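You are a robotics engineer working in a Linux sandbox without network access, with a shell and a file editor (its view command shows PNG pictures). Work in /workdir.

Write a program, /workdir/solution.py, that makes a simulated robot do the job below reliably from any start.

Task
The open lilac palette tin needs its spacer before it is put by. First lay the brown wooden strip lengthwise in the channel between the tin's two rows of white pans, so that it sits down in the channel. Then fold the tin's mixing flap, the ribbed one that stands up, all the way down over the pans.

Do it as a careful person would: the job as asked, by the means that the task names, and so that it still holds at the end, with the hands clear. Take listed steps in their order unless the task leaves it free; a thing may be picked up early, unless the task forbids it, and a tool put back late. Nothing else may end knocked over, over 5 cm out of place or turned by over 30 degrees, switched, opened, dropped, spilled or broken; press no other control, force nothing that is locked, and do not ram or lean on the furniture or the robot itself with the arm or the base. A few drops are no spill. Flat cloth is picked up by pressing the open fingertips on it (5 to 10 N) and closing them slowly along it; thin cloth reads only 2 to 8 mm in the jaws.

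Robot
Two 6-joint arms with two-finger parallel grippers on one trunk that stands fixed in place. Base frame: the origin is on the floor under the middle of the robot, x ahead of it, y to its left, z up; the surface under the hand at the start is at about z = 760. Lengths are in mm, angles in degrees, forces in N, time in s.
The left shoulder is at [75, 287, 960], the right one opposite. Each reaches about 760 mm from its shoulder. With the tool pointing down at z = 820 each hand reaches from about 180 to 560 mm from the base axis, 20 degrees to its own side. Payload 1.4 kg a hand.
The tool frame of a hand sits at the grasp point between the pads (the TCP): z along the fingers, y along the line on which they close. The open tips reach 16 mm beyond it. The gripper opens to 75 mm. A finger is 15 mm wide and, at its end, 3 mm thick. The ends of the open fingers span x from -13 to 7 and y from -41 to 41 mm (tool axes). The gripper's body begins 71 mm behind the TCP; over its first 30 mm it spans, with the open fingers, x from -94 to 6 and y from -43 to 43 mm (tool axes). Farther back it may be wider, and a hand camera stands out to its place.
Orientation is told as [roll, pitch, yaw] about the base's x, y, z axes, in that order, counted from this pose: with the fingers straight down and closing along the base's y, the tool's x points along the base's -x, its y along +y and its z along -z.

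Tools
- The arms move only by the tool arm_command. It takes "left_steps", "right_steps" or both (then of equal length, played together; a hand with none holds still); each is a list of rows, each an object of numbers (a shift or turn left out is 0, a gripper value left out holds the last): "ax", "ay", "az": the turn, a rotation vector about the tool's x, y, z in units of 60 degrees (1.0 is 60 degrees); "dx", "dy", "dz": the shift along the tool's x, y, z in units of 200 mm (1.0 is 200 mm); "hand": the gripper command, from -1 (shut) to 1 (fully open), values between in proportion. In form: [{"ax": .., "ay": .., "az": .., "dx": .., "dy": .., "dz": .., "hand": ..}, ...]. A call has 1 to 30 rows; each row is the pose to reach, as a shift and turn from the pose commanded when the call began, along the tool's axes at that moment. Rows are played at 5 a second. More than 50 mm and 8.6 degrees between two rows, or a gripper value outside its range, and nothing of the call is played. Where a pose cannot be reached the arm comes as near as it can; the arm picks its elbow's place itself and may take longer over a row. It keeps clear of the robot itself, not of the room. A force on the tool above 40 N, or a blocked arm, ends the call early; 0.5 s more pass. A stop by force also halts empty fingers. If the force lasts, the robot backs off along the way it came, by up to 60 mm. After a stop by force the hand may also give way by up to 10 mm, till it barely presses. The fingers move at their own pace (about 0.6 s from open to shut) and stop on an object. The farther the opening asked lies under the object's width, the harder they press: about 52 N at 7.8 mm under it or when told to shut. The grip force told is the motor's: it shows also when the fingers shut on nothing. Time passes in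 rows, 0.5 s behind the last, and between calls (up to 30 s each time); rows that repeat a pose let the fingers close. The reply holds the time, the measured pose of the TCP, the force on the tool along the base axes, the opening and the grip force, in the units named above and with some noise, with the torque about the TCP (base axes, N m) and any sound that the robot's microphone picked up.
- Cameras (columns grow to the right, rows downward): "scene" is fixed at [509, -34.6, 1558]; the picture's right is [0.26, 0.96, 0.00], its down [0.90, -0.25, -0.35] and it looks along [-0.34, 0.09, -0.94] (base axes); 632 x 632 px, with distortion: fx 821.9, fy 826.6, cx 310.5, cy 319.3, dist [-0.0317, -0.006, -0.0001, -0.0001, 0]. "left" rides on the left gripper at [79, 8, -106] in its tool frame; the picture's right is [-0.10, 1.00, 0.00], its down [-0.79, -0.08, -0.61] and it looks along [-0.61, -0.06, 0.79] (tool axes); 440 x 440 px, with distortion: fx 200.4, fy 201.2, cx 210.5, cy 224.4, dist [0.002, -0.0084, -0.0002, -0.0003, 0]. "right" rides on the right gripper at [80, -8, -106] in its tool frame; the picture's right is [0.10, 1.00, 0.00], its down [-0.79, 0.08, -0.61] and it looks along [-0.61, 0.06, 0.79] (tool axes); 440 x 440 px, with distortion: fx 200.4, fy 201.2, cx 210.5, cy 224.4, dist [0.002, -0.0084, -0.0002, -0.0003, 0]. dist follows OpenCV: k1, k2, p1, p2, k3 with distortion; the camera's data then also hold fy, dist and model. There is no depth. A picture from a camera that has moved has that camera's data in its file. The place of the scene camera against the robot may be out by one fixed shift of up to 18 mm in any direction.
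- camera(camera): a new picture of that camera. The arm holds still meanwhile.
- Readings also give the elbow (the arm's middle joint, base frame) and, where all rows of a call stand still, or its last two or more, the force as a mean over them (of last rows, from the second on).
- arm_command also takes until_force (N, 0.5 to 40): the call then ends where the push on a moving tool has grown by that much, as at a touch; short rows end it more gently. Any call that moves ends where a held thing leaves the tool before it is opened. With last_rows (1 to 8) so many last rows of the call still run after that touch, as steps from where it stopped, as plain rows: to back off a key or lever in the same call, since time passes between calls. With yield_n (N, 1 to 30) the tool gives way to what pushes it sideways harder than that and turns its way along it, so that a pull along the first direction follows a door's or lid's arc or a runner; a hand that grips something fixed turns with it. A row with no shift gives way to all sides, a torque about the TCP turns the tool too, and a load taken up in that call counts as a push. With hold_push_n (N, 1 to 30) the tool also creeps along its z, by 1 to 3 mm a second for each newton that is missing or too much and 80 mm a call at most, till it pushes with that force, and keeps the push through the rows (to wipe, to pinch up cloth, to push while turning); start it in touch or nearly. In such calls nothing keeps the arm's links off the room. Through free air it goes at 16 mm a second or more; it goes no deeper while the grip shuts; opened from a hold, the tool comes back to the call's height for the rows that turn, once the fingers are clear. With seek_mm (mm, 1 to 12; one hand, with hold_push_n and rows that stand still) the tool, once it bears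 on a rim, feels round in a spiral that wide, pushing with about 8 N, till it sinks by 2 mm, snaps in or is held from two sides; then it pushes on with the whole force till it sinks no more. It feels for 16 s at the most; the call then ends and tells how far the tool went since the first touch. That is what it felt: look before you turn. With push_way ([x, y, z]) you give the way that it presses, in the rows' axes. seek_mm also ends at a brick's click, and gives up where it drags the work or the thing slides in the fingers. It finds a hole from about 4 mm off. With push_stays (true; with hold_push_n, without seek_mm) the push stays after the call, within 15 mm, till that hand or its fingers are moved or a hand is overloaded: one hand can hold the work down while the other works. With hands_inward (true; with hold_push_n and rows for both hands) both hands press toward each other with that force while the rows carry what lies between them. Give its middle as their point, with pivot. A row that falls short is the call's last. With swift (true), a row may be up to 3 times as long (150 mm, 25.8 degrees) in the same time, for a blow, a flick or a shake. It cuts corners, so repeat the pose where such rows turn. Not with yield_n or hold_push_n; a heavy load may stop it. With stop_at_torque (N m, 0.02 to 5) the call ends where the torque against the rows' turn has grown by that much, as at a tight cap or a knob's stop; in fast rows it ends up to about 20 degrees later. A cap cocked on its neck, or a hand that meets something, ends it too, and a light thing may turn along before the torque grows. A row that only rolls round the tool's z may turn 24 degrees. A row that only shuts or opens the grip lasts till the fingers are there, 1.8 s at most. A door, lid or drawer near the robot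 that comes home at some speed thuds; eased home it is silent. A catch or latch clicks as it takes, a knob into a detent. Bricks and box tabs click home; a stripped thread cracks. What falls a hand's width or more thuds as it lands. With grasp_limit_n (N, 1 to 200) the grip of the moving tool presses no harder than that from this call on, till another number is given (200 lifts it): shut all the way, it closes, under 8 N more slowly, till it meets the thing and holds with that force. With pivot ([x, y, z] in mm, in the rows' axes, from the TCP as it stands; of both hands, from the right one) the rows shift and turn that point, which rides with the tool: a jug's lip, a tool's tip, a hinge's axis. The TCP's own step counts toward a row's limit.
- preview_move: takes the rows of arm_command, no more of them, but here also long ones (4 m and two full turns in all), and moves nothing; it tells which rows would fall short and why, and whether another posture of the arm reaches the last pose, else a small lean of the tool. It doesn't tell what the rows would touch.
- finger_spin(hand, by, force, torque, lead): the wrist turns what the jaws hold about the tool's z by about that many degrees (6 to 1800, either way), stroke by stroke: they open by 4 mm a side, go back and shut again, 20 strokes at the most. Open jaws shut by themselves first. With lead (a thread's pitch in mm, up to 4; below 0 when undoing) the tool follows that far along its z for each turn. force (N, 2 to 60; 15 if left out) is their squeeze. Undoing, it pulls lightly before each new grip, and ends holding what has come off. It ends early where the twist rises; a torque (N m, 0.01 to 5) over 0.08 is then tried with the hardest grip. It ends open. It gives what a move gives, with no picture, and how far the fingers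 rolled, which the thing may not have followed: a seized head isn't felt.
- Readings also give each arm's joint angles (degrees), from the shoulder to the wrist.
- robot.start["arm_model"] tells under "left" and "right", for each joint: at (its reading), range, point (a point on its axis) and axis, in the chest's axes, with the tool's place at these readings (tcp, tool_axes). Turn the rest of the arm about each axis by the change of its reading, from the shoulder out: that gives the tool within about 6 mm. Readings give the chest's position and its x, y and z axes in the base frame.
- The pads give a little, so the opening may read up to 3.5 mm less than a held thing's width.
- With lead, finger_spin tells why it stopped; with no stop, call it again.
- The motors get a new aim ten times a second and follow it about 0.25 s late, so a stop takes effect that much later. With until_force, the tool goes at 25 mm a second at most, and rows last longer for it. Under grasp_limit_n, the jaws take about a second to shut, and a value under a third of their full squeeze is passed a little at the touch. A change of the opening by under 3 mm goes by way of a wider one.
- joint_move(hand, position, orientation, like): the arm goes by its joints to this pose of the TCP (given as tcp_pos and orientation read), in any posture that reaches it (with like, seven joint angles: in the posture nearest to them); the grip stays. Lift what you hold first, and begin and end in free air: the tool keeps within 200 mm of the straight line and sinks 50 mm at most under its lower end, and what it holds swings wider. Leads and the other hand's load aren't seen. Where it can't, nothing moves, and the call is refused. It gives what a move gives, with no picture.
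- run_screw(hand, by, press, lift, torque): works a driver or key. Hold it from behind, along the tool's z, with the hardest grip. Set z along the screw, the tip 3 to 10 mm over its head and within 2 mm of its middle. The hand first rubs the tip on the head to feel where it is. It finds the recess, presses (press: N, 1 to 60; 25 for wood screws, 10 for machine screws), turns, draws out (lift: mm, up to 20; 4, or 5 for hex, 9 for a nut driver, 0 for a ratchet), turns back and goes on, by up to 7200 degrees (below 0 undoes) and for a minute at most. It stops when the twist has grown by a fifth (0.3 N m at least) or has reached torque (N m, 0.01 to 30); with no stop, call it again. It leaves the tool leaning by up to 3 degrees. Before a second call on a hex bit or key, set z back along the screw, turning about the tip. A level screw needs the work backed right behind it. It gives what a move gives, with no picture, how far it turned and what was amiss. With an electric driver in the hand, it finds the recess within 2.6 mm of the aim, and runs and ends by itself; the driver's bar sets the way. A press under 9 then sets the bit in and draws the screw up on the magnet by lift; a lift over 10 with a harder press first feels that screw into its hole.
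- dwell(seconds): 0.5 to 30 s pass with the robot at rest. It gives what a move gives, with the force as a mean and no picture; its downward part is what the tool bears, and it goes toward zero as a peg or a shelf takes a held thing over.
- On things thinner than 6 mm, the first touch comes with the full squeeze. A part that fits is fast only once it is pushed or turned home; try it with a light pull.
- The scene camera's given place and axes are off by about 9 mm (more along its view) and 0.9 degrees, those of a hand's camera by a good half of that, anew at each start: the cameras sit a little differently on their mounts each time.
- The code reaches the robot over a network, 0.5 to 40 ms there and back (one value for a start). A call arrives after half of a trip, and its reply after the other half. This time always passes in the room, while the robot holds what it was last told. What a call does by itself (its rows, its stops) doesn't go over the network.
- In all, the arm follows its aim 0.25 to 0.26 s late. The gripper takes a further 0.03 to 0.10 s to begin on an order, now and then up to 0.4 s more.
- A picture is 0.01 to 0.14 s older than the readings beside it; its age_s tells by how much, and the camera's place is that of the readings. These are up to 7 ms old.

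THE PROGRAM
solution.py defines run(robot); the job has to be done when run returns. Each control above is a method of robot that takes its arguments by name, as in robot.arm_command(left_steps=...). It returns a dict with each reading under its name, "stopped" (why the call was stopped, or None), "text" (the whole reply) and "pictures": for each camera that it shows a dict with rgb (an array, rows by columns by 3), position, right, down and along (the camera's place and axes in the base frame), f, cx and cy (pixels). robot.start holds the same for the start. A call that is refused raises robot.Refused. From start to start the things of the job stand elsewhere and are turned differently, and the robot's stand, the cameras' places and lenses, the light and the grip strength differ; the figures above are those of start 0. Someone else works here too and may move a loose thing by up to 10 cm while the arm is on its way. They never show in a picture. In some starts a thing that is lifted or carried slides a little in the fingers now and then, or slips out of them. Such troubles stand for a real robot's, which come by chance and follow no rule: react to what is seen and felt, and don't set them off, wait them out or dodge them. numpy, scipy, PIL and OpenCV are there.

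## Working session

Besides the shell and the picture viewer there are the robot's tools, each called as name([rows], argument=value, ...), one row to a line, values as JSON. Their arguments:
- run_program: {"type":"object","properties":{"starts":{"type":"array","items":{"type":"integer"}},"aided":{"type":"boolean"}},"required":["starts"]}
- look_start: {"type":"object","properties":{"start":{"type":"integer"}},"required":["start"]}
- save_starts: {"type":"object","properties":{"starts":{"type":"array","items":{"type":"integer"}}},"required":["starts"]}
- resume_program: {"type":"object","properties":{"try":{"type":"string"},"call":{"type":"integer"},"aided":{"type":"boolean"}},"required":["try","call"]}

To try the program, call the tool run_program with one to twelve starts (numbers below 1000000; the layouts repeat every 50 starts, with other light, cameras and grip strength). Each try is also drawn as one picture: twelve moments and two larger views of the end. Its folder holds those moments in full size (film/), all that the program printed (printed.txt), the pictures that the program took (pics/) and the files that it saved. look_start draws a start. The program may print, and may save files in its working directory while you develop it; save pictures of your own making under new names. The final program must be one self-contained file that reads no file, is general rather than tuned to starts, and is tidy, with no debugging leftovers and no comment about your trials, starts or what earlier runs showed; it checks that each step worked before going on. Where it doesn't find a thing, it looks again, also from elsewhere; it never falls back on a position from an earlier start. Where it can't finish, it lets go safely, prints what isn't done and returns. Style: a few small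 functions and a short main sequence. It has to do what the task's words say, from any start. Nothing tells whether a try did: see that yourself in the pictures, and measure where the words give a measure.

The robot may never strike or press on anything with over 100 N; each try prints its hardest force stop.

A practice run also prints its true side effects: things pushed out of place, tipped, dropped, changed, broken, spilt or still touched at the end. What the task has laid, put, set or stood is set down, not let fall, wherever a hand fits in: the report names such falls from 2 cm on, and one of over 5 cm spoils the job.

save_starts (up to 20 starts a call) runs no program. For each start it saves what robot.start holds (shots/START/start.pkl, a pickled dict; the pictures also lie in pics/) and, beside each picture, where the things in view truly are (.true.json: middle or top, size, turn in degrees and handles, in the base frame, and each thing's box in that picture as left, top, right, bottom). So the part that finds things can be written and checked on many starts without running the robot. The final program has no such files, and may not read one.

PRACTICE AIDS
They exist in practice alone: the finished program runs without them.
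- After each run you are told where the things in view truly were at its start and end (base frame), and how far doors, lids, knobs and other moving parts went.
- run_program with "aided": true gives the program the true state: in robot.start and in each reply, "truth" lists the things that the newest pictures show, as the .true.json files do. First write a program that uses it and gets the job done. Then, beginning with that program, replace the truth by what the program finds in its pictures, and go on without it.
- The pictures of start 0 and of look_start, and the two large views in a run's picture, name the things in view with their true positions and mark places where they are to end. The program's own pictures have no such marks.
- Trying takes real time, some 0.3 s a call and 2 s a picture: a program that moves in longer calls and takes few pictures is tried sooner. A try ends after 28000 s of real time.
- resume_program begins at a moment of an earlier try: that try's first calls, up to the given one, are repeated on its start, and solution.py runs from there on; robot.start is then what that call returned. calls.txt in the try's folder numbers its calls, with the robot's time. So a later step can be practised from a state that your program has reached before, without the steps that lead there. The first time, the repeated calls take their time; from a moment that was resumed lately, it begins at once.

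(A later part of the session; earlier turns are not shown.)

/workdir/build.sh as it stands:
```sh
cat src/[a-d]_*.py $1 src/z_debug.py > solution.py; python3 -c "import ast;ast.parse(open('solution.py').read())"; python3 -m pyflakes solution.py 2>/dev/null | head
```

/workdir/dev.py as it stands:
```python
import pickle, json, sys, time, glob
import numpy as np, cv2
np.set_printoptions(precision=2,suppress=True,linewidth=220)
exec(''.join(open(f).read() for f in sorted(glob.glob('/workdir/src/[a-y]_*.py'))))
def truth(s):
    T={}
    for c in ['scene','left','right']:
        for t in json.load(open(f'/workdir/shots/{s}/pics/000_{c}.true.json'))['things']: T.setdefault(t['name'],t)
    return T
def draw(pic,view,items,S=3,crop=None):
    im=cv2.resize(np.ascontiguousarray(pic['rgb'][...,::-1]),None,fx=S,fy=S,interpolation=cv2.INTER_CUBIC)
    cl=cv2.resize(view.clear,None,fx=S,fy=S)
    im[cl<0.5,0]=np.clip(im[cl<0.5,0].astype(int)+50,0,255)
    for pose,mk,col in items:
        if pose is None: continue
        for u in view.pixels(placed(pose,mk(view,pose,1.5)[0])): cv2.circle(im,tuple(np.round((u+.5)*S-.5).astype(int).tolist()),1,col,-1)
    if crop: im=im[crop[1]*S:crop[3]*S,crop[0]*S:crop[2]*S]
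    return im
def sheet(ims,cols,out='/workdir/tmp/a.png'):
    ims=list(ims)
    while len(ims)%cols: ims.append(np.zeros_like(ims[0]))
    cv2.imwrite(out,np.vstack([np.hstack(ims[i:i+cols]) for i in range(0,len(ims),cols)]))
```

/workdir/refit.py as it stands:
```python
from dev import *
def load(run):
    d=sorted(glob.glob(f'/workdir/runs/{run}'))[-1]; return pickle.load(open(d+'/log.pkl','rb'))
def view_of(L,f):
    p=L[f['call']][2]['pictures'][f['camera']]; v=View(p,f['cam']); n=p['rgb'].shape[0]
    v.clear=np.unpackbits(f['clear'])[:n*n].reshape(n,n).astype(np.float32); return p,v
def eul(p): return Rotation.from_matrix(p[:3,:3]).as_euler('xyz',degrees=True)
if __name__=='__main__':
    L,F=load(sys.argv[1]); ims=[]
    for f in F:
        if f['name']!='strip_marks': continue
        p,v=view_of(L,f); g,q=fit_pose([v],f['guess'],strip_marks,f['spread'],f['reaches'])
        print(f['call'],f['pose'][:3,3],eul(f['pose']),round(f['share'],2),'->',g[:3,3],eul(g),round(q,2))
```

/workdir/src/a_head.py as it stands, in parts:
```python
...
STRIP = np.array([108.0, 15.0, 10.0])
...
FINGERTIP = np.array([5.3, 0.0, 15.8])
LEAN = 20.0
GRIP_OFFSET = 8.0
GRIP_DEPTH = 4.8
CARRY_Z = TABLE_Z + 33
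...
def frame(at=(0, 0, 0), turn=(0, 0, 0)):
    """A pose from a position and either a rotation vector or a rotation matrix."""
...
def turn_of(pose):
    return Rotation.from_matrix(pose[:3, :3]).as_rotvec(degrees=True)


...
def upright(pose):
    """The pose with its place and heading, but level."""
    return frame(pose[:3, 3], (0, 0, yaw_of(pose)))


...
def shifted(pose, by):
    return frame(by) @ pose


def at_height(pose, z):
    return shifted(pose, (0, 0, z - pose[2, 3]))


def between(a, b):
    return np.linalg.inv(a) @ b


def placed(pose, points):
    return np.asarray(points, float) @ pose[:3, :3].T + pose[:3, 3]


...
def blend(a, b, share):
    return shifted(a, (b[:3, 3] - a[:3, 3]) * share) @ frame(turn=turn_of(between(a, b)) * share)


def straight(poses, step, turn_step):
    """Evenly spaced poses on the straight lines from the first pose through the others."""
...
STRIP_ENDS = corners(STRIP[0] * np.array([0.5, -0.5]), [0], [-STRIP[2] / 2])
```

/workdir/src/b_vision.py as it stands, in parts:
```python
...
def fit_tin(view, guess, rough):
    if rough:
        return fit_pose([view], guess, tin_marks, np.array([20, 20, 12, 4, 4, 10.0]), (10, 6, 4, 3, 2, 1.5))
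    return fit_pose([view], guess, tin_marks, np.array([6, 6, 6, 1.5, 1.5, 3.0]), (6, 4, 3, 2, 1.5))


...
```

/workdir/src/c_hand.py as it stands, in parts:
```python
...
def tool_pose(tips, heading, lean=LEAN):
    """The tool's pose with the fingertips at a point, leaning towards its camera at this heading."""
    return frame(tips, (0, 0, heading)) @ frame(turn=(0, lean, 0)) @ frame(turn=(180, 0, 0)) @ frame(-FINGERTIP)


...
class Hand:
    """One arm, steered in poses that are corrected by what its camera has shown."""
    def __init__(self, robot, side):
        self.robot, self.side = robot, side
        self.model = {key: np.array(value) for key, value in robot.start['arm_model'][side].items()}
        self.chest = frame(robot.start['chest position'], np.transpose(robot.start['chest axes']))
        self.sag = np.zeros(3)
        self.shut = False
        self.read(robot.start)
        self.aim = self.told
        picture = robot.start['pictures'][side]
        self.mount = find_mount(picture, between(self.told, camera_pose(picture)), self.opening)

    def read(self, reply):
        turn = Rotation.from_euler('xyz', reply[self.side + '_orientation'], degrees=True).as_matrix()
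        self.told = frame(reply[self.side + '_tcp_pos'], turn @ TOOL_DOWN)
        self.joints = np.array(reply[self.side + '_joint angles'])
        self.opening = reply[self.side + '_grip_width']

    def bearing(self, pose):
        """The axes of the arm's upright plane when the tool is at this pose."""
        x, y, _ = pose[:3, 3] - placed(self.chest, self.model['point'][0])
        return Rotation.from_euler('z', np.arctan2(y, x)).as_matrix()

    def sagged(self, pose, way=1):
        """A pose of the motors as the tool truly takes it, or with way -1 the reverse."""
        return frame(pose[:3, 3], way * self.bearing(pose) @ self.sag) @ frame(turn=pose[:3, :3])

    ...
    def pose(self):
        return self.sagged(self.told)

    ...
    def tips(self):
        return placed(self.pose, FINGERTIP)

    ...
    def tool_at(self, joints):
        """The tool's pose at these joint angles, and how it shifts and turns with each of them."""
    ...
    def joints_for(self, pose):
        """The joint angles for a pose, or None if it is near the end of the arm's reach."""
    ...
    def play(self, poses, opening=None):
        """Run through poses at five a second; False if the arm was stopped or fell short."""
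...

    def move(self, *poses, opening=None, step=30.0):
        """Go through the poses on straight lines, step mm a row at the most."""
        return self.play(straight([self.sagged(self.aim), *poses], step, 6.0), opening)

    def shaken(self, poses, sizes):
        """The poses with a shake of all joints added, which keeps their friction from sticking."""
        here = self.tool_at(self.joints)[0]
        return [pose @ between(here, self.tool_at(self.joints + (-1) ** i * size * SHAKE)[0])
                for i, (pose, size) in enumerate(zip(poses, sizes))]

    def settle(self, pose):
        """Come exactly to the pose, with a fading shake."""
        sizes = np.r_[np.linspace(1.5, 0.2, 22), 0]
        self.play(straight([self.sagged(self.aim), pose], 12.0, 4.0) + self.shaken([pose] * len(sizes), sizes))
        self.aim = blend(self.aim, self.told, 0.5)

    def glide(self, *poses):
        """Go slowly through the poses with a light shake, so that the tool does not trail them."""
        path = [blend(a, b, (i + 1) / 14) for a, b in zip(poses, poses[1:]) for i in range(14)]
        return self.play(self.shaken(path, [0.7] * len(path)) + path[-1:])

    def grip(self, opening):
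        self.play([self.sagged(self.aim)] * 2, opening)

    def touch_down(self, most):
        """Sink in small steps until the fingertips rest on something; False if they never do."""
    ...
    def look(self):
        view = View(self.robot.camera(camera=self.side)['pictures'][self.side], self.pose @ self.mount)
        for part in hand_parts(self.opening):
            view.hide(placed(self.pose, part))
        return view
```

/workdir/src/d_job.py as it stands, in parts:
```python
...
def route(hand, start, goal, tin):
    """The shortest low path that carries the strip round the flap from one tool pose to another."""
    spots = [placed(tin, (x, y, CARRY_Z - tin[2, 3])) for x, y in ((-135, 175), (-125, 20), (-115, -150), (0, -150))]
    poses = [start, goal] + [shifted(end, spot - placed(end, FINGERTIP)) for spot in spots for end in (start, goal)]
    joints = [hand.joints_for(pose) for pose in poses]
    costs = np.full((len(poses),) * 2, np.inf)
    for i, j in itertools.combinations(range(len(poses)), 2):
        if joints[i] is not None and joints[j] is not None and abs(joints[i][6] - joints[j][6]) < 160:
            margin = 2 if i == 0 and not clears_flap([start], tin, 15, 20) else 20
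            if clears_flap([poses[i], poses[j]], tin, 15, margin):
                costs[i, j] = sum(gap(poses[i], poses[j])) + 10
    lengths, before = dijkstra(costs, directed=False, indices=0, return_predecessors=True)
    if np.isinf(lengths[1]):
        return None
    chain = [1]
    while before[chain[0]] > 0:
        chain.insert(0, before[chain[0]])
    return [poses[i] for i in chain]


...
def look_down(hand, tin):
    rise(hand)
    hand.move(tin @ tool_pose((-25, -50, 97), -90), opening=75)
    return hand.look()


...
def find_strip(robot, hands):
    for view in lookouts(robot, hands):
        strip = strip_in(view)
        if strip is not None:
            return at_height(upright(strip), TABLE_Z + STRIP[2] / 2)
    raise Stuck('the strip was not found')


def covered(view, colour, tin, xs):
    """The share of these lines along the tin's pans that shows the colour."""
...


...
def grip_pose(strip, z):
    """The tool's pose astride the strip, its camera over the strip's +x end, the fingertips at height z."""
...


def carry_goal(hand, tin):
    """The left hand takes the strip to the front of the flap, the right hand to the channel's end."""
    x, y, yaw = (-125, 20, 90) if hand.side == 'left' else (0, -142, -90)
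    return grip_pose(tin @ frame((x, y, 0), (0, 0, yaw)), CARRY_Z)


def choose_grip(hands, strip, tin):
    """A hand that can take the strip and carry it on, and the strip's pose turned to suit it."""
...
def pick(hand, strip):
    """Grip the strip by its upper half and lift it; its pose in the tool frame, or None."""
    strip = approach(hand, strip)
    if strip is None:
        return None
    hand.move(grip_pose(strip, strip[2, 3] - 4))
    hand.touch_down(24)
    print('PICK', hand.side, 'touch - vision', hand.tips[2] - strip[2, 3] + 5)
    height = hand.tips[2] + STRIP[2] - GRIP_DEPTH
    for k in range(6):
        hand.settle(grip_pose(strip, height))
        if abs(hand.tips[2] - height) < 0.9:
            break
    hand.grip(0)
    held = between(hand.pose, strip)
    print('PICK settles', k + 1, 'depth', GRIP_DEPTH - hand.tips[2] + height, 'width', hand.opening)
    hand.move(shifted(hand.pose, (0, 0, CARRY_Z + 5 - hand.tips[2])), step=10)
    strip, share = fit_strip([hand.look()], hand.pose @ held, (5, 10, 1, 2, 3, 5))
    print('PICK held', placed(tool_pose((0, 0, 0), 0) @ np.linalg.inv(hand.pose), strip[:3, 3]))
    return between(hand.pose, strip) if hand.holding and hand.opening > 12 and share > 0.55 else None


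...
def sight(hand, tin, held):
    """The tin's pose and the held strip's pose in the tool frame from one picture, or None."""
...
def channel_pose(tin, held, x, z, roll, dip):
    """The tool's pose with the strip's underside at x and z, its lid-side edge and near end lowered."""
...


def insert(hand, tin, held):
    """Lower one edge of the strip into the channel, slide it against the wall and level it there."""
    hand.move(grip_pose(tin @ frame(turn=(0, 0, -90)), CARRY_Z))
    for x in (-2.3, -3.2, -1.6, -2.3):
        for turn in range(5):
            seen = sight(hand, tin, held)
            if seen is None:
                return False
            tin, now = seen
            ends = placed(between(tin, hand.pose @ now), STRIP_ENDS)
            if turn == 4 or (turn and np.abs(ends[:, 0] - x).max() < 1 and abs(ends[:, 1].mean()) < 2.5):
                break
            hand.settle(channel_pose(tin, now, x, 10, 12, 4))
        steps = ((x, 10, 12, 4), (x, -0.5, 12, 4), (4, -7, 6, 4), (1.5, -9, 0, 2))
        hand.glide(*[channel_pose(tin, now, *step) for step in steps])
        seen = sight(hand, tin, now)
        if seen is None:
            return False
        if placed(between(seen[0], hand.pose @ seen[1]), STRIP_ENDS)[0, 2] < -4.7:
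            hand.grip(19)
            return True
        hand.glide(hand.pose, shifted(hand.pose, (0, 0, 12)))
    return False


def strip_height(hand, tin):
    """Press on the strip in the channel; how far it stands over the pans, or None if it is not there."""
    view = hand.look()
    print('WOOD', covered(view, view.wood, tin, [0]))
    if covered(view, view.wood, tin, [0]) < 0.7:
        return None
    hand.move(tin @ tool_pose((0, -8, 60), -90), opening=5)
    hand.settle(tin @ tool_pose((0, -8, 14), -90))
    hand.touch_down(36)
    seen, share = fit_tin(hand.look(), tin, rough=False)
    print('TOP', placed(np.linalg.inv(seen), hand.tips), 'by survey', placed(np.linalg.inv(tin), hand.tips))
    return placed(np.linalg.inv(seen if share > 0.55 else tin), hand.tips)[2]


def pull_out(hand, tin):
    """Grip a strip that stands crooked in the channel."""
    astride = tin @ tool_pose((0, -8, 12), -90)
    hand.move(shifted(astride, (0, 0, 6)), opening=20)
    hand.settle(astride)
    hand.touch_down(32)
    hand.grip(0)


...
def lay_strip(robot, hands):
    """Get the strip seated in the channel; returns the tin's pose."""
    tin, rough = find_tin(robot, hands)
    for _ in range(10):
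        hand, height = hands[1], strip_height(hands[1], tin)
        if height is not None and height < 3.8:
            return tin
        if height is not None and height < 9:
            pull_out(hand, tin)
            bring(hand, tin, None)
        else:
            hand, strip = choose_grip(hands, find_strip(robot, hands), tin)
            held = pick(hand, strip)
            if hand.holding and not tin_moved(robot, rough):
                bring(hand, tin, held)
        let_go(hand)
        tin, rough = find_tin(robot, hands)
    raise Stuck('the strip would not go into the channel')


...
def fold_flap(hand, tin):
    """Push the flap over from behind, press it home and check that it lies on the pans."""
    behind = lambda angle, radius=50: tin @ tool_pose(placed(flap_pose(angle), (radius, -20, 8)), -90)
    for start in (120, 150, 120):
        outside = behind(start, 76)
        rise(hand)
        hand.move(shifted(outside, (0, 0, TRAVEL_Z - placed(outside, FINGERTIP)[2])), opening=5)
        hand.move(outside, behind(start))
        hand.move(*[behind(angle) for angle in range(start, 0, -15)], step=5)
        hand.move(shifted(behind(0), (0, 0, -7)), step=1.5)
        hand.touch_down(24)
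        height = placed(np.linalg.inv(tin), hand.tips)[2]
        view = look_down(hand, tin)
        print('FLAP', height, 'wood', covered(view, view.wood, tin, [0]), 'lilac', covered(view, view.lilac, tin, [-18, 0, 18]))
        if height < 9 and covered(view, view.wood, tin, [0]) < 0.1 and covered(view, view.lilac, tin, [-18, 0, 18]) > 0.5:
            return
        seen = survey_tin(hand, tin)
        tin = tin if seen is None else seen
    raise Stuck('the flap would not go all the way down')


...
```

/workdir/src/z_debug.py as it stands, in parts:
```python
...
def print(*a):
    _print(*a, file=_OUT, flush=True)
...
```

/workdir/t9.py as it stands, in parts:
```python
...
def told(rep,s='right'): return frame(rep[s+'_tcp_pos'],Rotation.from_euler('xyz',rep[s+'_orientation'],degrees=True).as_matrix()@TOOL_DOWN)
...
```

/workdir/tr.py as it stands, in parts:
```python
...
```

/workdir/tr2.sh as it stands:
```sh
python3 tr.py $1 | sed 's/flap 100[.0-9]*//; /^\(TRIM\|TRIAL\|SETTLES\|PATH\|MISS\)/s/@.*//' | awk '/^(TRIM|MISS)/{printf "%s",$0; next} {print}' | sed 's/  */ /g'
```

```bash
cd /workdir && grep -E "^\s+\[(10[0-9]|11[0-9]|12[0-9])\]" runs/015_start12/trace.txt | cut -c1-150; cat > t10.py <<'EOF'
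from refit import *
L,F=load('015*')
class R: pass
r=R(); r.start=L[0][2]; H=Hand(r,'right')
H.sag=L[104][3]['sag']; print('sag',H.sag)
for i in (101,102,103,105,118,125,126,127,128):
    if 'right_joint angles' in L[i][2]: print(i,L[i][2]['right_joint angles'])
def ik(pose):
    goal=H.sagged(pose,-1); q=np.array([0,30,0,80,60,90,0.0])
    for _ in range(60):
        now,J=H.tool_at(q); m=np.r_[goal[:3,3]-now[:3,3],turn_of(goal@np.linalg.inv(now))]
        c=np.linalg.lstsq(J,m,rcond=1e-3)[0]; q=q+c*min(1,10/max(1e-9,np.abs(c).max()))
    return q.round(0),np.abs(m).max().round(1)
for tx,ty in ((509,-5),(509,-55),(459,-5),(409,-5),(409,-105),(509,-105)):
  tin=frame((tx,ty,773))
  for lean in (20,10,30):
    held=np.linalg.inv(frame((0,0,0))@tool_pose((8,0,0),0,lean))
    print(tx,ty,lean,*[ik(channel_pose(tin,held,0,z,roll,dip)) for z,roll,dip in ((10,0,0),(10,12,4))])
EOF
python3 t10.py
```

```text
   [100] picture scene [([378.0, 27.0, 783.0], -87.0, 1, None), ([469.0, -5.0, 809.0], None, None, 100.0)]
   [101] r 157.7 [400.8, -147.0, 807.1] [-2.5, -21.9, 96.1] F [5.7, 2.6, -1.9] w 13.7  
   [102] r 159.0 [512.0, -140.9, 813.1] [-4.2, -22.7, 94.1] F [-10.3, -2.7, -0.1] w 13.7  
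   [103] r 160.6 [509.9, 1.5, 814.4] [-3.7, -24.1, 94.3] F [-11.4, -6.4, 0.6] w 13.7  
   [104] picture right [([511.0, -3.0, 792.0], -89.0, 1, None), ([469.0, -5.0, 809.0], None, None, 100.0)]
   [105] r 162.5 [517.6, 2.7, 827.2] [3.2, -27.2, 91.6] F [-5.7, -3.1, 3.5] w 13.7  ["right hand out of reach, approached as far as the arm can: row 4
   [106] picture right [([490.0, -13.0, 781.0], -90.0, 10, None), ([467.0, -6.0, 809.0], None, None, 100.0)]
   [107] r 164.4 [510.7, -0.6, 813.7] [5.4, -26.1, 90.6] F [-3.1, -0.8, -0.2] w 13.7  
   [108] r 165.2 [510.6, -1.1, 802.8] [5.8, -25.9, 90.4] F [2.1, 1.5, 0.8] w 13.7  
   [109] r 165.9 [509.1, -1.6, 802.4] [6.0, -25.8, 90.3] F [7.4, 4.4, 2.6] w 13.7  
   [110] r 166.6 [506.9, -2.0, 801.4] [6.2, -25.7, 90.2] F [-2.6, -1.9, 2.2] w 13.7  
   [111] r 167.4 [507.2, -2.7, 801.2] [6.2, -25.8, 90.2] F [9.1, 4.6, 3.3] w 13.7  
   [112] r 168.1 [506.1, -2.7, 799.8] [6.3, -25.7, 90.2] F [-6.1, -3.0, 4.7] w 13.7  
   [113] r 169.0 [505.9, -2.5, 799.6] [6.1, -25.8, 90.2] F [10.2, 4.2, 4.9] w 13.7  
   [114] r 169.8 [506.0, -2.9, 799.1] [6.1, -25.8, 90.1] F [0.7, 0.8, 6.3] w 13.7  
   [115] r 170.5 [506.0, -2.6, 798.6] [6.0, -25.9, 90.1] F [7.5, 3.9, 8.5] w 13.7  
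   [116] r 171.2 [505.9, -2.1, 798.3] [6.0, -26.1, 90.0] F [8.0, 3.3, 9.6] w 13.7  
   [117] r 172.1 [508.8, 0.4, 796.0] [5.3, -26.6, 90.5] F [4.1, 2.1, 7.5] w 21.5  
   [118] r 173.4 [509.3, 0.3, 830.7] [5.1, -26.8, 90.7] F [-5.8, -3.3, 1.1] w 21.7  ["right hand out of reach, approached as far as the arm can: row 4
   [119] r 174.2 [503.8, -2.6, 820.6] [7.0, -25.9, 89.9] F [-7.1, -5.0, -2.7] w 21.7  ["right hand out of reach, approached as far as the arm can: row
   [120] r 177.7 [307.5, -371.2, 964.5] [-2.0, -14.9, 30.3] F [3.7, -0.8, 1.7] w 21.7  
   [121] picture scene [([504.0, -6.0, 772.0], -91.0, 90, None), ([467.0, -6.0, 809.0], None, None, 100.1)]
   [122] r 181.5 [498.5, -68.1, 901.4] [-3.5, -23.7, 89.9] F [-9.0, -4.0, -2.0] w 74.9  
   [123] picture right [([504.0, -6.0, 772.0], -91.0, 90, None), ([467.0, -6.0, 809.0], None, None, 100.1)]
   [124] picture right [([504.0, -6.0, 772.0], -91.0, 90, None), ([467.0, -6.0, 809.0], None, None, 100.1)]
   [125] r 183.2 [498.8, -4.9, 865.0] [-3.7, -23.8, 92.7] F [-11.5, -6.4, -0.3] w 4.0  
   [126] r 189.2 [499.6, -4.7, 813.4] [-3.4, -23.3, 92.3] F [-3.5, -1.5, -0.3] w 4.0  
   [127] r 189.9 [499.7, -4.6, 813.2] [-3.4, -23.3, 92.3] F [-3.5, -1.6, 0.7] w 4.0  
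   [128] r 190.6 [501.3, -3.3, 813.5] [-3.9, -23.5, 92.5] F [-0.9, -0.5, 0.6] w 4.0  
   [129] picture right [([504.0, -6.0, 772.0], -91.0, 90, None), ([467.0, -6.0, 809.0], None, None, 100.1)]
sag [-1.63  3.94  0.  ]
101 [21.3, 27.5, 0.0, 110.9, 33.1, 69.7, -72.7]
102 [17.0, 46.6, 0.0, 77.0, 46.7, 69.0, -74.5]
103 [31.8, 60.6, 0.0, 50.9, 53.4, 70.6, -59.2]
105 [29.6, 75.6, 0.0, 18.5, 75.3, 64.6, -60.4]
118 [29.7, 74.3, 0.0, 20.2, 76.5, 64.1, -60.2]
125 [32.0, 54.2, 0.0, 51.6, 58.7, 71.4, -57.4]
126 [32.1, 57.0, 0.0, 57.8, 50.0, 71.8, -57.1]
127 [32.1, 57.0, 0.0, 57.9, 49.9, 71.8, -57.1]
128 [32.1, 57.1, 0.0, 57.9, 49.5, 71.8, -57.1]
509 -5 20 (array([ 31.,  59.,  -0.,  56.,  51.,  71., -57.]), np.float64(0.0)) (array([ 27.,  84.,   0.,   7.,  84.,  61., -61.]), np.float64(5.7))
509 -5 10 (array([ 34.,  69.,  -0.,  37.,  65.,  80., -56.]), np.float64(0.0)) (array([ 30.,  79.,  -0.,  18.,  83.,  70., -60.]), np.float64(23.9))
509 -5 30 (array([ 27.,  54.,  -0.,  68.,  39.,  62., -58.]), np.float64(0.0)) (array([ 24.,  68.,  -0.,  41.,  62.,  52., -61.]), np.float64(0.0))
509 -55 20 (array([ 26.,  53.,   0.,  68.,  47.,  70., -63.]), np.float64(0.0)) (array([ 22.,  69.,  -0.,  38.,  71.,  61., -66.]), np.float64(0.0))
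509 -55 10 (array([ 29.,  58.,   0.,  56.,  56.,  80., -60.]), np.float64(0.0)) (array([ 26.,  80.,  -0.,  15.,  85.,  70., -64.]), np.float64(1.2))
509 -55 30 (array([ 22.,  50.,  -0.,  76.,  38.,  60., -64.]), np.float64(0.0)) (array([ 19.,  63.,   0.,  52.,  61.,  52., -68.]), np.float64(0.0))
459 -5 20 (array([ 34.,  48.,   0.,  77.,  40.,  72., -54.]), np.float64(0.0)) (array([ 30.,  58.,   0.,  58.,  58.,  61., -58.]), np.float64(0.0))
459 -5 10 (array([ 37.,  54.,  -0.,  65.,  51.,  80., -53.]), np.float64(0.0)) (array([ 33.,  66.,  -0.,  42.,  71.,  70., -57.]), np.float64(0.0))
459 -5 30 (array([ 30.,  44.,  -0.,  87.,  29.,  63., -55.]), np.float64(0.0)) (array([ 27.,  53.,   0.,  70.,  46.,  52., -58.]), np.float64(0.0))
409 -5 20 (array([ 37.,  39.,   0.,  93.,  32.,  72., -51.]), np.float64(0.0)) (array([ 33.,  47.,   0.,  79.,  46.,  61., -54.]), np.float64(0.0))
409 -5 10 (array([ 40.,  45.,   0.,  82.,  43.,  81., -49.]), np.float64(0.0)) (array([ 36.,  53.,  -0.,  68.,  57.,  70., -53.]), np.float64(0.0))
409 -5 30 (array([ 34.,  36.,  -0., 102.,  21.,  64., -52.]), np.float64(0.0)) (array([ 29.,  43.,   0.,  89.,  36.,  53., -55.]), np.float64(0.0))
409 -105 20 (array([ 25.,  30.,  -0., 108.,  29.,  70., -63.]), np.float64(0.0)) (array([ 21.,  39.,  -0.,  94.,  46.,  61., -68.]), np.float64(0.0))
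409 -105 10 (array([ 30.,  33.,  -0., 102.,  36.,  80., -60.]), np.float64(0.0)) (array([ 25.,  42.,   0.,  88.,  52.,  70., -65.]), np.float64(0.0))
409 -105 30 (array([ 21.,  28.,  -0., 113.,  23.,  60., -66.]), np.float64(0.0)) (array([ 17.,  38.,  -0.,  99.,  41.,  52., -70.]), np.float64(0.0))
509 -105 20 (array([ 20.,  49.,   0.,  75.,  45.,  70., -68.]), np.float64(0.0)) (array([ 17.,  63.,   0.,  50.,  68.,  62., -72.]), np.float64(0.0))
509 -105 10 (array([ 24.,  52.,   0.,  68.,  52.,  79., -66.]), np.float64(0.0)) (array([ 21.,  68.,  -0.,  38.,  76.,  71., -70.]), np.float64(0.0))
509 -105 30 (array([ 16.,  46.,   0.,  81.,  39.,  59., -71.]), np.float64(0.0)) (array([ 14.,  60.,   0.,  58.,  62.,  52., -74.]), np.float64(0.0))
```

```bash
cd /workdir && python3 - <<'EOF'
exec(open('t10.py').read().split("for tx,ty")[0].replace("print(i,","(i,").replace("print('sag'","('sag'"))
for d in sorted(glob.glob('runs/0*/log.pkl')):
    try:
        LL,_=pickle.load(open(d,'rb')); s=[e[3]['sag'] for e in LL if e[0]=='camera' and e[3] and 'sag' in e[3] and e[1]['camera']=='right']
        print(d[5:-8],s[-1][:2].round(1),end='; ')
    except Exception as e: pass
print()
tin=frame((509,-5,773))
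for sy in (4,6):
  H.sag=np.array([-1.6,sy,0])
  for lean in (20,24,28):
    for off in (8,22):
      held=np.linalg.inv(tool_pose((off,0,0),0,lean))
      print(sy,lean,off,' '.join('r%dd%d:%d/%d'%(roll,dip,*(lambda r:(r[0][3] if r[1]<.5 else -1,r[0][4]))(ik(channel_pose(tin,held,0,6+dip,roll,dip)))) for roll in (8,10,12) for dip in (4,8,11)))
EOF
python3 - <<'EOF'
from dev import *
for s in range(40):
    T=truth(s); st=pickle.load(open(f'shots/{s}/start.pkl','rb'))
    print(s,T['pan rack channel']['top'][:2] if 'pan rack channel' in T else None, np.round(st['arm_model']['right']['point'][0]), np.round(st['chest position']),end=' | ' if s%2==0 else '\n')
EOF
```

```text
006_start0 [-2.6 -1.1]; 009_start0 [0. 0.]; 009_start1 [0. 0.]; 009_start12 [0. 0.]; 009_start5 [0. 0.]; 010_start0 [-3.7 -2.1]; 012_start0 [-2.8 -1.7]; 013_start0 [-1.8 -0.9]; 014_start0 [-1.6 -0.5]; 015_start12 [-1.   4.4]; 
4 20 8 r8d4:37/65 r8d8:44/60 r8d11:48/57 r10d4:24/73 r10d8:36/67 r10d11:41/63 r12d4:-1/84 r12d8:21/76 r12d11:31/70
4 20 22 r8d4:43/63 r8d8:48/59 r8d11:52/56 r10d4:34/69 r10d8:41/64 r10d11:46/61 r12d4:15/81 r12d8:32/71 r12d11:37/68
4 24 8 r8d4:45/59 r8d8:50/55 r8d11:54/52 r10d4:37/65 r10d8:44/61 r10d11:48/58 r12d4:24/73 r12d8:35/67 r12d11:40/64
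4 24 22 r8d4:49/58 r8d8:54/54 r8d11:57/52 r10d4:42/63 r10d8:48/59 r10d11:51/57 r12d4:33/70 r12d8:40/65 r12d11:44/62
4 28 8 r8d4:51/54 r8d8:56/50 r8d11:59/48 r10d4:45/59 r10d8:50/55 r10d11:53/53 r12d4:37/65 r12d8:43/61 r12d11:47/58
4 28 22 r8d4:55/53 r8d8:58/50 r8d11:61/48 r10d4:49/58 r10d8:53/55 r10d11:56/53 r12d4:42/64 r12d8:47/60 r12d11:50/58
6 20 8 r8d4:45/59 r8d8:51/55 r8d11:54/52 r10d4:37/65 r10d8:44/60 r10d11:48/57 r12d4:24/73 r12d8:35/67 r12d11:41/63
6 20 22 r8d4:49/58 r8d8:54/54 r8d11:57/51 r10d4:43/63 r10d8:48/59 r10d11:52/56 r12d4:34/69 r12d8:41/65 r12d11:45/62
6 24 8 r8d4:51/54 r8d8:56/50 r8d11:59/48 r10d4:45/59 r10d8:50/55 r10d11:53/53 r12d4:37/65 r12d8:43/61 r12d11:47/58
6 24 22 r8d4:55/53 r8d8:59/50 r8d11:61/47 r10d4:49/58 r10d8:53/54 r10d11:56/52 r12d4:42/63 r12d8:47/60 r12d11:50/57
6 28 8 r8d4:57/49 r8d8:60/46 r8d11:63/44 r10d4:51/54 r10d8:55/51 r10d11:58/48 r12d4:45/59 r12d8:49/56 r12d11:52/53
6 28 22 r8d4:59/49 r8d8:63/46 r8d11:65/43 r10d4:54/53 r10d8:58/50 r10d11:60/48 r12d4:48/58 r12d8:52/55 r12d11:55/53
0 [409.0, -55.0] [  60. -300.  -41.] [ -0.   0. 960.] | 1 [409.0, -105.0] [  60. -300.  -41.] [ -0.  -0. 960.]
2 [459.0, -55.0] [  60. -300.  -41.] [  0.   0. 960.] | 3 [459.0, -105.0] [  60. -300.  -41.] [  0.  -0. 960.]
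4 [409.0, -55.0] [  60. -300.  -41.] [  0.  -0. 960.] | 5 [459.0, -55.0] [  60. -300.  -41.] [  0.   0. 960.]
6 [509.0, -55.0] [  60. -300.  -41.] [  0.  -0. 960.] | 7 [409.0, -55.0] [  60. -300.  -41.] [ -0.   0. 960.]
8 [459.0, -105.0] [  60. -300.  -41.] [  0.  -0. 960.] | 9 [459.0, -55.0] [  60. -300.  -41.] [ -0.  -0. 960.]
10 [459.0, -55.0] [  60. -300.  -41.] [ -0.  -0. 960.] | 11 [509.0, -55.0] [  60. -300.  -41.] [  0.  -0. 960.]
12 [509.0, -5.0] [  60. -300.  -41.] [  0.  -0. 960.] | 13 [509.0, -55.0] [  60. -300.  -41.] [  0.  -0. 960.]
14 [409.0, -5.0] [  60. -300.  -41.] [ -0.  -0. 960.] | 15 [509.0, -105.0] [  60. -300.  -41.] [  0.  -0. 960.]
16 [509.0, -55.0] [  60. -300.  -41.] [ -0.  -0. 960.] | 17 [409.0, -5.0] [  60. -300.  -41.] [ -0.   0. 960.]
18 [509.0, -55.0] [  60. -300.  -41.] [  0.  -0. 960.] | 19 [459.0, -105.0] [  60. -300.  -41.] [  0.  -0. 960.]
20 [409.0, -55.0] [  60. -300.  -41.] [ -0.   0. 960.] | 21 [459.0, -105.0] [  60. -300.  -41.] [ -0.  -0. 960.]
22 [459.0, -55.0] [  60. -300.  -41.] [ -0.  -0. 960.] | 23 [409.0, -55.0] [  60. -300.  -41.] [ -0.   0. 960.]
24 [459.0, -55.0] [  60. -300.  -41.] [  0.  -0. 960.] | 25 [409.0, -55.0] [  60. -300.  -41.] [ -0.   0. 960.]
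26 [409.0, -105.0] [  60. -300.  -41.] [ -0.   0. 960.] | 27 [509.0, -5.0] [  60. -300.  -41.] [ -0.   0. 960.]
28 [459.0, -55.0] [  60. -300.  -41.] [ -0.  -0. 960.] | 29 [459.0, -55.0] [  60. -300.  -41.] [  0.  -0. 960.]
30 [409.0, -5.0] [  60. -300.  -41.] [ -0.  -0. 960.] | 31 [459.0, -55.0] [  60. -300.  -41.] [  0.   0. 960.]
32 [409.0, -55.0] [  60. -300.  -41.] [ -0.  -0. 960.] | 33 [459.0, -5.0] [  60. -300.  -41.] [  0.   0. 960.]
34 [459.0, -55.0] [  60. -300.  -41.] [  0.   0. 960.] | 35 [409.0, -5.0] [  60. -300.  -41.] [  0.  -0. 960.]
36 [409.0, -105.0] [  60. -300.  -41.] [ -0.   0. 960.] | 37 [459.0, -105.0] [  60. -300.  -41.] [  0.   0. 960.]
38 [459.0, -5.0] [  60. -300.  -41.] [  0.   0. 960.] | 39 [459.0, -105.0] [  60. -300.  -41.] [ -0.  -0. 960.]
```

```bash
cd /workdir && cat > ed.py <<'EOF'
def sub(f,*pairs):
    f={'a':'src/a_head.py','b':'src/b_vision.py','c':'src/c_hand.py','d':'src/d_job.py'}.get(f,f)
    s=open(f).read()
    for a,b in zip(pairs[::2],pairs[1::2]):
        assert s.count(a)==1,(s.count(a),a)
        s=s.replace(a,b)
    open(f,'w').write(s)
def fn(f,start,end,new):
    f={'a':'src/a_head.py','b':'src/b_vision.py','c':'src/c_hand.py','d':'src/d_job.py'}.get(f,f)
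    s=open(f).read(); a=s.index(start); b=s.index(end,a+1) if end else len(s)
    open(f,'w').write(s[:a]+new+s[b:])
EOF
python3 - <<'EOF'
from ed import *
sub('a','LEAN = 20.0','LEAN = 26.0','GRIP_OFFSET = 8.0','GRIP_OFFSET = 10.0')
fn('c','    def move(self','    def shaken','''    def reachable(self, pose):
        """The pose, drawn towards the shoulder if it is a little too far out."""
        nearer = (shifted(pose, self.bearing(pose)[:, 0] * -back) for back in range(0, 61, 6))
        return next((near for near in nearer if self.joints_for(near) is not None), pose)

    def move(self, *poses, opening=None, step=30.0):
        """Go through the poses on straight lines, step mm a row at the most."""
        return self.play(straight([self.sagged(self.aim), *map(self.reachable, poses)], step, 6.0), opening)

''')
fn('c','    def settle(self','    def glide','''    def settle(self, pose, within=2.5):
        """Come to the pose with a fading shake, until the height is right within so many mm."""
        sizes = np.r_[np.linspace(1.5, 0.2, 22), 0]
        for k in range(6):
            self.play(straight([self.sagged(self.aim), pose], 12.0, 4.0) + self.shaken([pose] * len(sizes), sizes))
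            miss = abs(self.told[2, 3] - pose[2, 3])
            self.aim = blend(self.aim, self.told, 0.5 if miss < 4 else 0.85)
            if miss < within:
                break
        if k: print('SETTLED', k + 1, miss)

''')
sub('d',"joints = [hand.joints_for(pose) for pose in poses]","joints = [hand.joints_for(hand.reachable(start))] + [hand.joints_for(pose) for pose in poses[1:]]",
 "(-125, 20, 90) if","(-130, 20, 90) if",
 "tool_pose((-25, -50, 97), -90)","tool_pose((-25, -55, 97), -90)",
 "choose_grip(hands, find_strip(robot, hands), tin)","choose_grip(hands, tin @ between(rough, find_strip(robot, hands)), tin)")
fn('d',"    print('PICK', hand.side","    hand.grip(0)",'''    print('PICK', hand.side, 'touch - vision', hand.tips[2] - strip[2, 3] + 5)
    seen_level = strip[2, 3] - STRIP[2] / 2 + 1
    level = hand.tips[2] if abs(hand.tips[2] - seen_level) < 2.5 else seen_level
    height = level + STRIP[2] - GRIP_DEPTH
    hand.settle(grip_pose(strip, height), within=0.9)
''')
sub('d',"print('PICK settles', k + 1, 'depth'","print('PICK depth'")
fn('d',"def insert(","def strip_height",'''def line_up(hand, tin, held, x, roll):
    """Hold the strip tilted just over the channel; the tin's and the strip's poses as last seen, or None."""
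    for turn in range(5):
        seen = sight(hand, tin, held)
        if seen is None:
            break
        ends = placed(between(seen[0], hand.pose @ seen[1]), STRIP_ENDS)
        if turn == 4 or (turn and np.abs(ends[:, 0] - x).max() < 1 and abs(ends[:, 1].mean()) < 2.5):
            break
        hand.settle(channel_pose(*seen, x, 13, roll, 8))
    return seen


def insert(hand, tin, held):
    """Lower one corner of the strip into the channel, slide it against the wall and level it there."""
    hand.move(grip_pose(tin @ frame(turn=(0, 0, -90)), CARRY_Z + 4))
    roll = next((r for r in range(12, 0, -1) if hand.joints_for(channel_pose(tin, held, 0, 13, r, 8)) is not None), 0)
    print('ROLL', roll)
    for x in (-2.3, -3.2, -1.5, -2.3):
        seen = line_up(hand, tin, held, x, roll)
        if seen is None:
            return False
        steps = ((x, 13, roll, 8), (x, 3, roll, 8), (4, -6, roll / 2, 6))
        hand.glide(*[channel_pose(*seen, *step) for step in steps])
        seen = sight(hand, *seen)
        if seen is None:
            return False
        tin = seen[0]
        if placed(between(tin, hand.pose @ seen[1]), STRIP_ENDS)[0, 2] < -5:
            hand.glide(hand.sagged(hand.aim), channel_pose(*seen, 0.5, -8.5, 0, 0.5))
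            sight(hand, *seen)
            hand.grip(19)
            return True
        hand.glide(hand.pose, shifted(hand.pose, (0, 0, 12)))
    return False


''')
EOF
sh build.sh; cat t8.py
```

```text
from dev import *
class R: pass
r=R(); r.start=pickle.load(open('shots/0/start.pkl','rb')); hands=Hand(r,'left'),Hand(r,'right')
for s in range(40):
    T=truth(s); b=T['wooden strip']; tin=frame(np.array(T['pan rack channel']['top'])+[0,0,10]); t=time.time()
    h,e=choose_grip(hands,frame(b['centre'],(0,0,b['yaw'])),tin)
    goal = over_channel(tin, -142) if h.side=='right' else staging_pose(h, tin)
    print(s,h.side,round(yaw_of(e)),[(placed(between(tin,p),FINGERTIP)[:2].round().tolist(),round(yaw_of(p))) for p in route(h,grip_pose(e,CARRY_Z),goal,tin)],round(time.time()-t,1))
```

```bash
cd /workdir && cat > t8.py <<'EOF'
from dev import *
class R: pass
r=R(); r.start=pickle.load(open('shots/0/start.pkl','rb')); hands=Hand(r,'left'),Hand(r,'right')
out=[]
for s in range(40):
    T=truth(s); b=T['wooden strip']; tin=frame(np.array(T['pan rack channel']['top'])+[0,0,10]); t=time.time()
    try:
        h,e=choose_grip(hands,frame(b['centre'],(0,0,b['yaw'])),tin); o=h.side[0]+str(len(route(h,grip_pose(e,CARRY_Z),carry_goal(h,tin),tin)))
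        if h.side=='left':
            g=carry_goal(h,tin); st=at_height(upright(g@np.linalg.inv(tool_pose((GRIP_OFFSET,0,0),0))),765)
            h,e=choose_grip(hands,st,tin); o+=h.side[0]+str(len(route(h,grip_pose(e,CARRY_Z),carry_goal(h,tin),tin)))
    except Stuck: o='STUCK'
    out.append(f'{s}:{o}({time.time()-t:.0f}s)')
print(' '.join(out))
H=hands[1]; held=np.linalg.inv(tool_pose((GRIP_OFFSET,0,0),0))
for sy in (-3,0,4):
    H.sag=np.array([-1,sy,0.])
    print(sy,[(t,next((r for r in range(12,0,-1) if H.joints_for(channel_pose(frame((*t,775)),held,0,13,r,8)) is not None),0)) for t in ((509,-5),(509,-55),(459,-5),(509,-105))])
EOF
python3 t8.py
```

```text
0:r3(3s) 1:r2(3s) 2:r2(3s) 3:r3(2s) 4:l1r2(4s) 5:l1r2(4s) 6:r2(3s) 7:r3(3s) 8:l2r2(4s) 9:r3(3s) 10:l1r2(5s) 11:r3(3s) 12:l2r2(4s) 13:l1r2(4s) 14:l1r2(5s) 15:r2(3s) 16:l2r2(4s) 17:r2(3s) 18:l1r2(4s) 19:l1r2(4s) 20:r3(3s) 21:r3(2s) 22:l1r2(4s) 23:l1r2(4s) 24:l1r2(5s) 25:r3(3s) 26:l1r2(4s) 27:l1r2(4s) 28:r2(2s) 29:r3(3s) 30:r3(3s) 31:l1r2(5s) 32:l1r2(4s) 33:l1r2(4s) 34:l1r2(4s) 35:r2(3s) 36:l1r2(4s) 37:r2(3s) 38:l2r2(4s) 39:l1r2(4s)
-3 [((509, -5), 6), ((509, -55), 9), ((459, -5), 12), ((509, -105), 12)]
0 [((509, -5), 9), ((509, -55), 12), ((459, -5), 12), ((509, -105), 12)]
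4 [((509, -5), 12), ((509, -55), 12), ((459, -5), 12), ((509, -105), 12)]
```

run_program(starts=[12], aided=true)

```text
start 12: the program ran to its end; ended at 231 s after 133 calls; force stops 0; side effects: none; picture: runs/016_start12/film.png
truly, at the start (base frame, mm): wooden strip middle [412.0, 163.0, 765.0], turned 38.0 degrees; pan rack channel top [509.0, -5.0, 765.0], turned -90.0 degrees; mixing flap middle [469.0, -5.0, 809.0], turned to 100.0 degrees (shut 0.0, open 184.0); half pan middle [490.0, -55.0, 770.0], turned -90.0 degrees; half pan middle [490.0, -38.0, 770.0], turned -90.0 degrees; half pan middle [490.0, -22.0, 770.0], turned -90.0 degrees; half pan middle [490.0, -5.0, 770.0], turned -90.0 degrees; half pan middle [490.0, 12.0, 770.0], turned -90.0 degrees; half pan middle [490.0, 28.0, 770.0], turned -90.0 degrees; steel ruler middle [510.0, 540.0, 761.0], turned -89.0 degrees; palette tin middle [509.0, -5.0, 769.0], turned -90.0 degrees; pan rack middle [509.0, -5.0, 768.0], turned -90.0 degrees; half pan middle [490.0, 45.0, 770.0], turned -90.0 degrees; half pan middle [527.0, -55.0, 770.0], turned -90.0 degrees; half pan middle [527.0, -39.0, 770.0], turned -90.0 degrees; half pan middle [527.0, -22.0, 770.0], turned -90.0 degrees
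truly, at the end (base frame, mm): wooden strip middle [514.0, -5.0, 770.0], turned -89.0 degrees; pan rack channel top [514.0, -4.0, 765.0], turned -89.0 degrees; mixing flap middle [513.0, -5.0, 777.0], turned to -0.0 degrees (shut 0.0, open 184.0); steel ruler middle [510.0, 540.0, 761.0], turned -89.0 degrees; pencil middle [555.0, 519.0, 763.0], turned -93.0 degrees; paint tube middle [653.0, -363.0, 769.0], turned -86.0 degrees; paint tube middle [652.0, -339.0, 769.0], turned -91.0 degrees; paint tube middle [652.0, -283.0, 769.0], turned -89.0 degrees; paint tube middle [657.0, -308.0, 769.0], turned -86.0 degrees; paint tube middle [662.0, -387.0, 769.0], turned -78.0 degrees; paint tube middle [654.0, -256.0, 769.0], turned -90.0 degrees; watercolour paper sheet middle [645.0, 500.0, 760.0]; paint tube middle [650.0, -224.0, 769.0], turned -87.0 degrees; tube cap middle [691.0, -360.0, 774.0], turned -86.0 degrees; tube cap middle [691.0, -339.0, 774.0], turned -91.0 degrees; tube cap middle [690.0, -282.0, 774.0], turned -89.0 degrees
truly, parts that move: mixing flap turns from 0 (shut) to 184 (open) degrees: 100 at the start, -0 to 100.1 on the way, -0 at the end; palette lid turns from 0 (shut) to 180 (open) degrees: 180 at the start, 180 to 180 on the way, 180 at the end; pan rack spring tab turns from -5 (shut) to 12 (open) degrees: -1.3 at the start, -1.3 to -1.3 on the way, -1.3 at the end; pan rack spring tab turns from -5 (shut) to 12 (open) degrees: -1.3 at the start, -1.3 to -1.3 on the way, -1.3 at the end; pan rack spring tab turns from -5 (shut) to 12 (open) degrees: -1.3 at the start, -1.3 to -1.3 on the way, -1.3 at the end; pan rack spring tab turns from -5 (shut) to 12 (open) degrees: -1.3 at the start, -1.3 to -1.3 on the way, -1.3 at the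 end; pan rack spring tab turns from -5 (shut) to 12 (open) degrees: -1.3 at the start, -1.3 to -1.3 on the way, -1.3 at the end; pan rack spring tab turns from -5 (shut) to 12 (open) degrees: -1.3 at the start, -1.3 to -1.3 on the way, -1.3 at the end
Not done: the strip is laid, but the flap is not folded (the flap would not go all the way down).
```

```bash
cd /workdir && sh tr2.sh 016
```

```text
== runs/016_start12
WOOD 0.0 @6 412 163 765 y38 t0 
WOOD 0.0 @19 404 227 765 y38 t0 
PICK left touch - vision 0.23 @28 404 227 765 y38 t0 1.00
PICK depth 5.62 width 13.7 @28 404 227 765 y38 t0 1.00
PICK held [-10.4 0.4 0.1] @36 401 228 791 y38 t1 1.00
MOVED (np.float64(0.33), np.float64(0.08)) @37 401 228 792 y38 t1 0.82
WOOD 0.0 @55 376 31 765 y-86 t0 
PICK right touch - vision 2.40 @64 376 31 765 y-86 t0 1.00
PICK depth 5.42 width 13.8 @64 376 31 765 y-86 t0 1.00
PICK held [-10.2 -0.5 -2. ] @72 372 29 783 y-86 t1 1.00
MOVED (np.float64(0.96), np.float64(0.00)) @73 372 29 783 y-86 t1 0.59
ROLL 11 @73 372 29 783 y-86 t1 0.59
SIGHT [ -2.1 -53.5 16.3 -2.2 54.5 16.9] tips 23.62 @77 506 -6 797 y-89 t1 1.00 0.90
SETTLED 2 2.26 @77 506 -6 797 y-89 t1 1.00 0.90
SIGHT [ -3.1 -53.9 3.9 -5. 52.9 19.5] tips 16.95 @80 505 -8 791 y-89 t14 1.00 0.98
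SIGHT [ -1.4 -54.1 2.9 -1.5 52.9 17.6] tips 15.62 @82 507 -8 790 y-90 t13 1.00 0.96
SIGHT [ -0.8 -51.7 -5.9 1.9 55.9 2.8] tips 3.95 @84 513 -7 778 y-91 t8 0.81 0.92
SIGHT [ 0.2 -51.9 -6.2 1.2 56. -2.4] tips 2.15 @86 514 -5 776 y-89 t3 0.92 0.97
WOOD 1.0 @93 514 -5 770 y-89 t0 
TOP [ 3. -6. 2.9] by survey [ 3.9 -5.7 8.9] @101 514 -5 770 y-89 t0 0.93
 [106] r 190.9 [528.3, -11.4, 800.7] [-3.6, -29.8, 94.7] F [-4.7, -1.2, 2.6] w 4.6 ['heard: thud']
FLAP 11.32 wood 0.0 lilac 0.69 @110 514 -5 770 y-89 t0 flap -0 
FLAP 11.12 wood 0.0 lilac 0.70 @120 514 -5 770 y-89 t0 flap -0 
FLAP 11.52 wood 0.0 lilac 0.77 @130 514 -5 770 y-89 t0 flap -0 
Not done: the strip is laid, but the flap is not folded (the flap would not go all the way down). @132 514 -5 770 y-89 t0 flap -0 0.40
cpu 21.31 @132 514 -5 770 y-89 t0 flap -0 0.40
```

```bash
cd /workdir && python3 - <<'EOF'
from ed import *
sub('c',"        self.shut = False\n","        self.shut = False\n        self.felt_over_seen = 1.5\n")
fn('d',"    seen_level =","    hand.settle(grip_pose(strip, height)",'''    bottom = strip[2, 3] - STRIP[2] / 2
    if -1.5 < hand.tips[2] - bottom < 4:
        hand.felt_over_seen = hand.tips[2] - bottom
    height = bottom + hand.felt_over_seen + STRIP[2] - GRIP_DEPTH
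''')
fn('d',"def strip_height","def pull_out",'''def press_strip(hand, tin):
    """Press on the strip in the channel: how far it stands over the pans, and the tin's pose from close by."""
    view = hand.look()
    print('WOOD', covered(view, view.wood, tin, [0]))
    if covered(view, view.wood, tin, [0]) < 0.7:
        return np.inf, tin
    hand.move(tin @ tool_pose((0, -GRIP_OFFSET, 60), -90), opening=5)
    hand.settle(tin @ tool_pose((-1, -GRIP_OFFSET, 20), -90))
    hand.touch_down(40)
    seen, share = fit_tin(hand.look(), tin, rough=False)
    print('TOP', placed(np.linalg.inv(seen), hand.tips), 'less', hand.felt_over_seen, 'by survey', placed(np.linalg.inv(tin), hand.tips))
    tin = upright(seen) if share > 0.55 else tin
    return hand.tips[2] - tin[2, 3] - hand.felt_over_seen, tin


''')
sub('d',"tool_pose((0, -8, 12), -90)","tool_pose((0, -GRIP_OFFSET, 13), -90)",
'''        hand, height = hands[1], strip_height(hands[1], tin)
        if height is not None and height < 3.8:
            return tin
        if height is not None and height < 9:
''','''        hand = hands[1]
        height, tin = press_strip(hand, tin)
        if height < 2.4:
            return at_height(tin, hand.tips[2])
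        if height < 7.8:
''',
'"""Get the strip seated in the channel; returns the tin\'s pose."""','"""Get the strip seated in the channel; returns the tin\'s pose at the height where it was felt."""',
"if height < 9 and covered","if 0 < height < 4.8 and covered",
"tin = tin if seen is None else seen","tin = tin if seen is None else at_height(seen, tin[2, 3])",
"(radius, -20, 8)), -90)","(radius, -20, 7)), -90)",
"channel_pose(*seen, x, 13, roll, 8)","channel_pose(*seen, x, 15, roll, 8)",
"channel_pose(tin, held, 0, 13, r, 8)","channel_pose(tin, held, 0, 15, r, 8)",
"((x, 13, roll, 8), (x, 3,","((x, 15, roll, 8), (x, 3,")
EOF
sh build.sh
```

```text
(no output)
```

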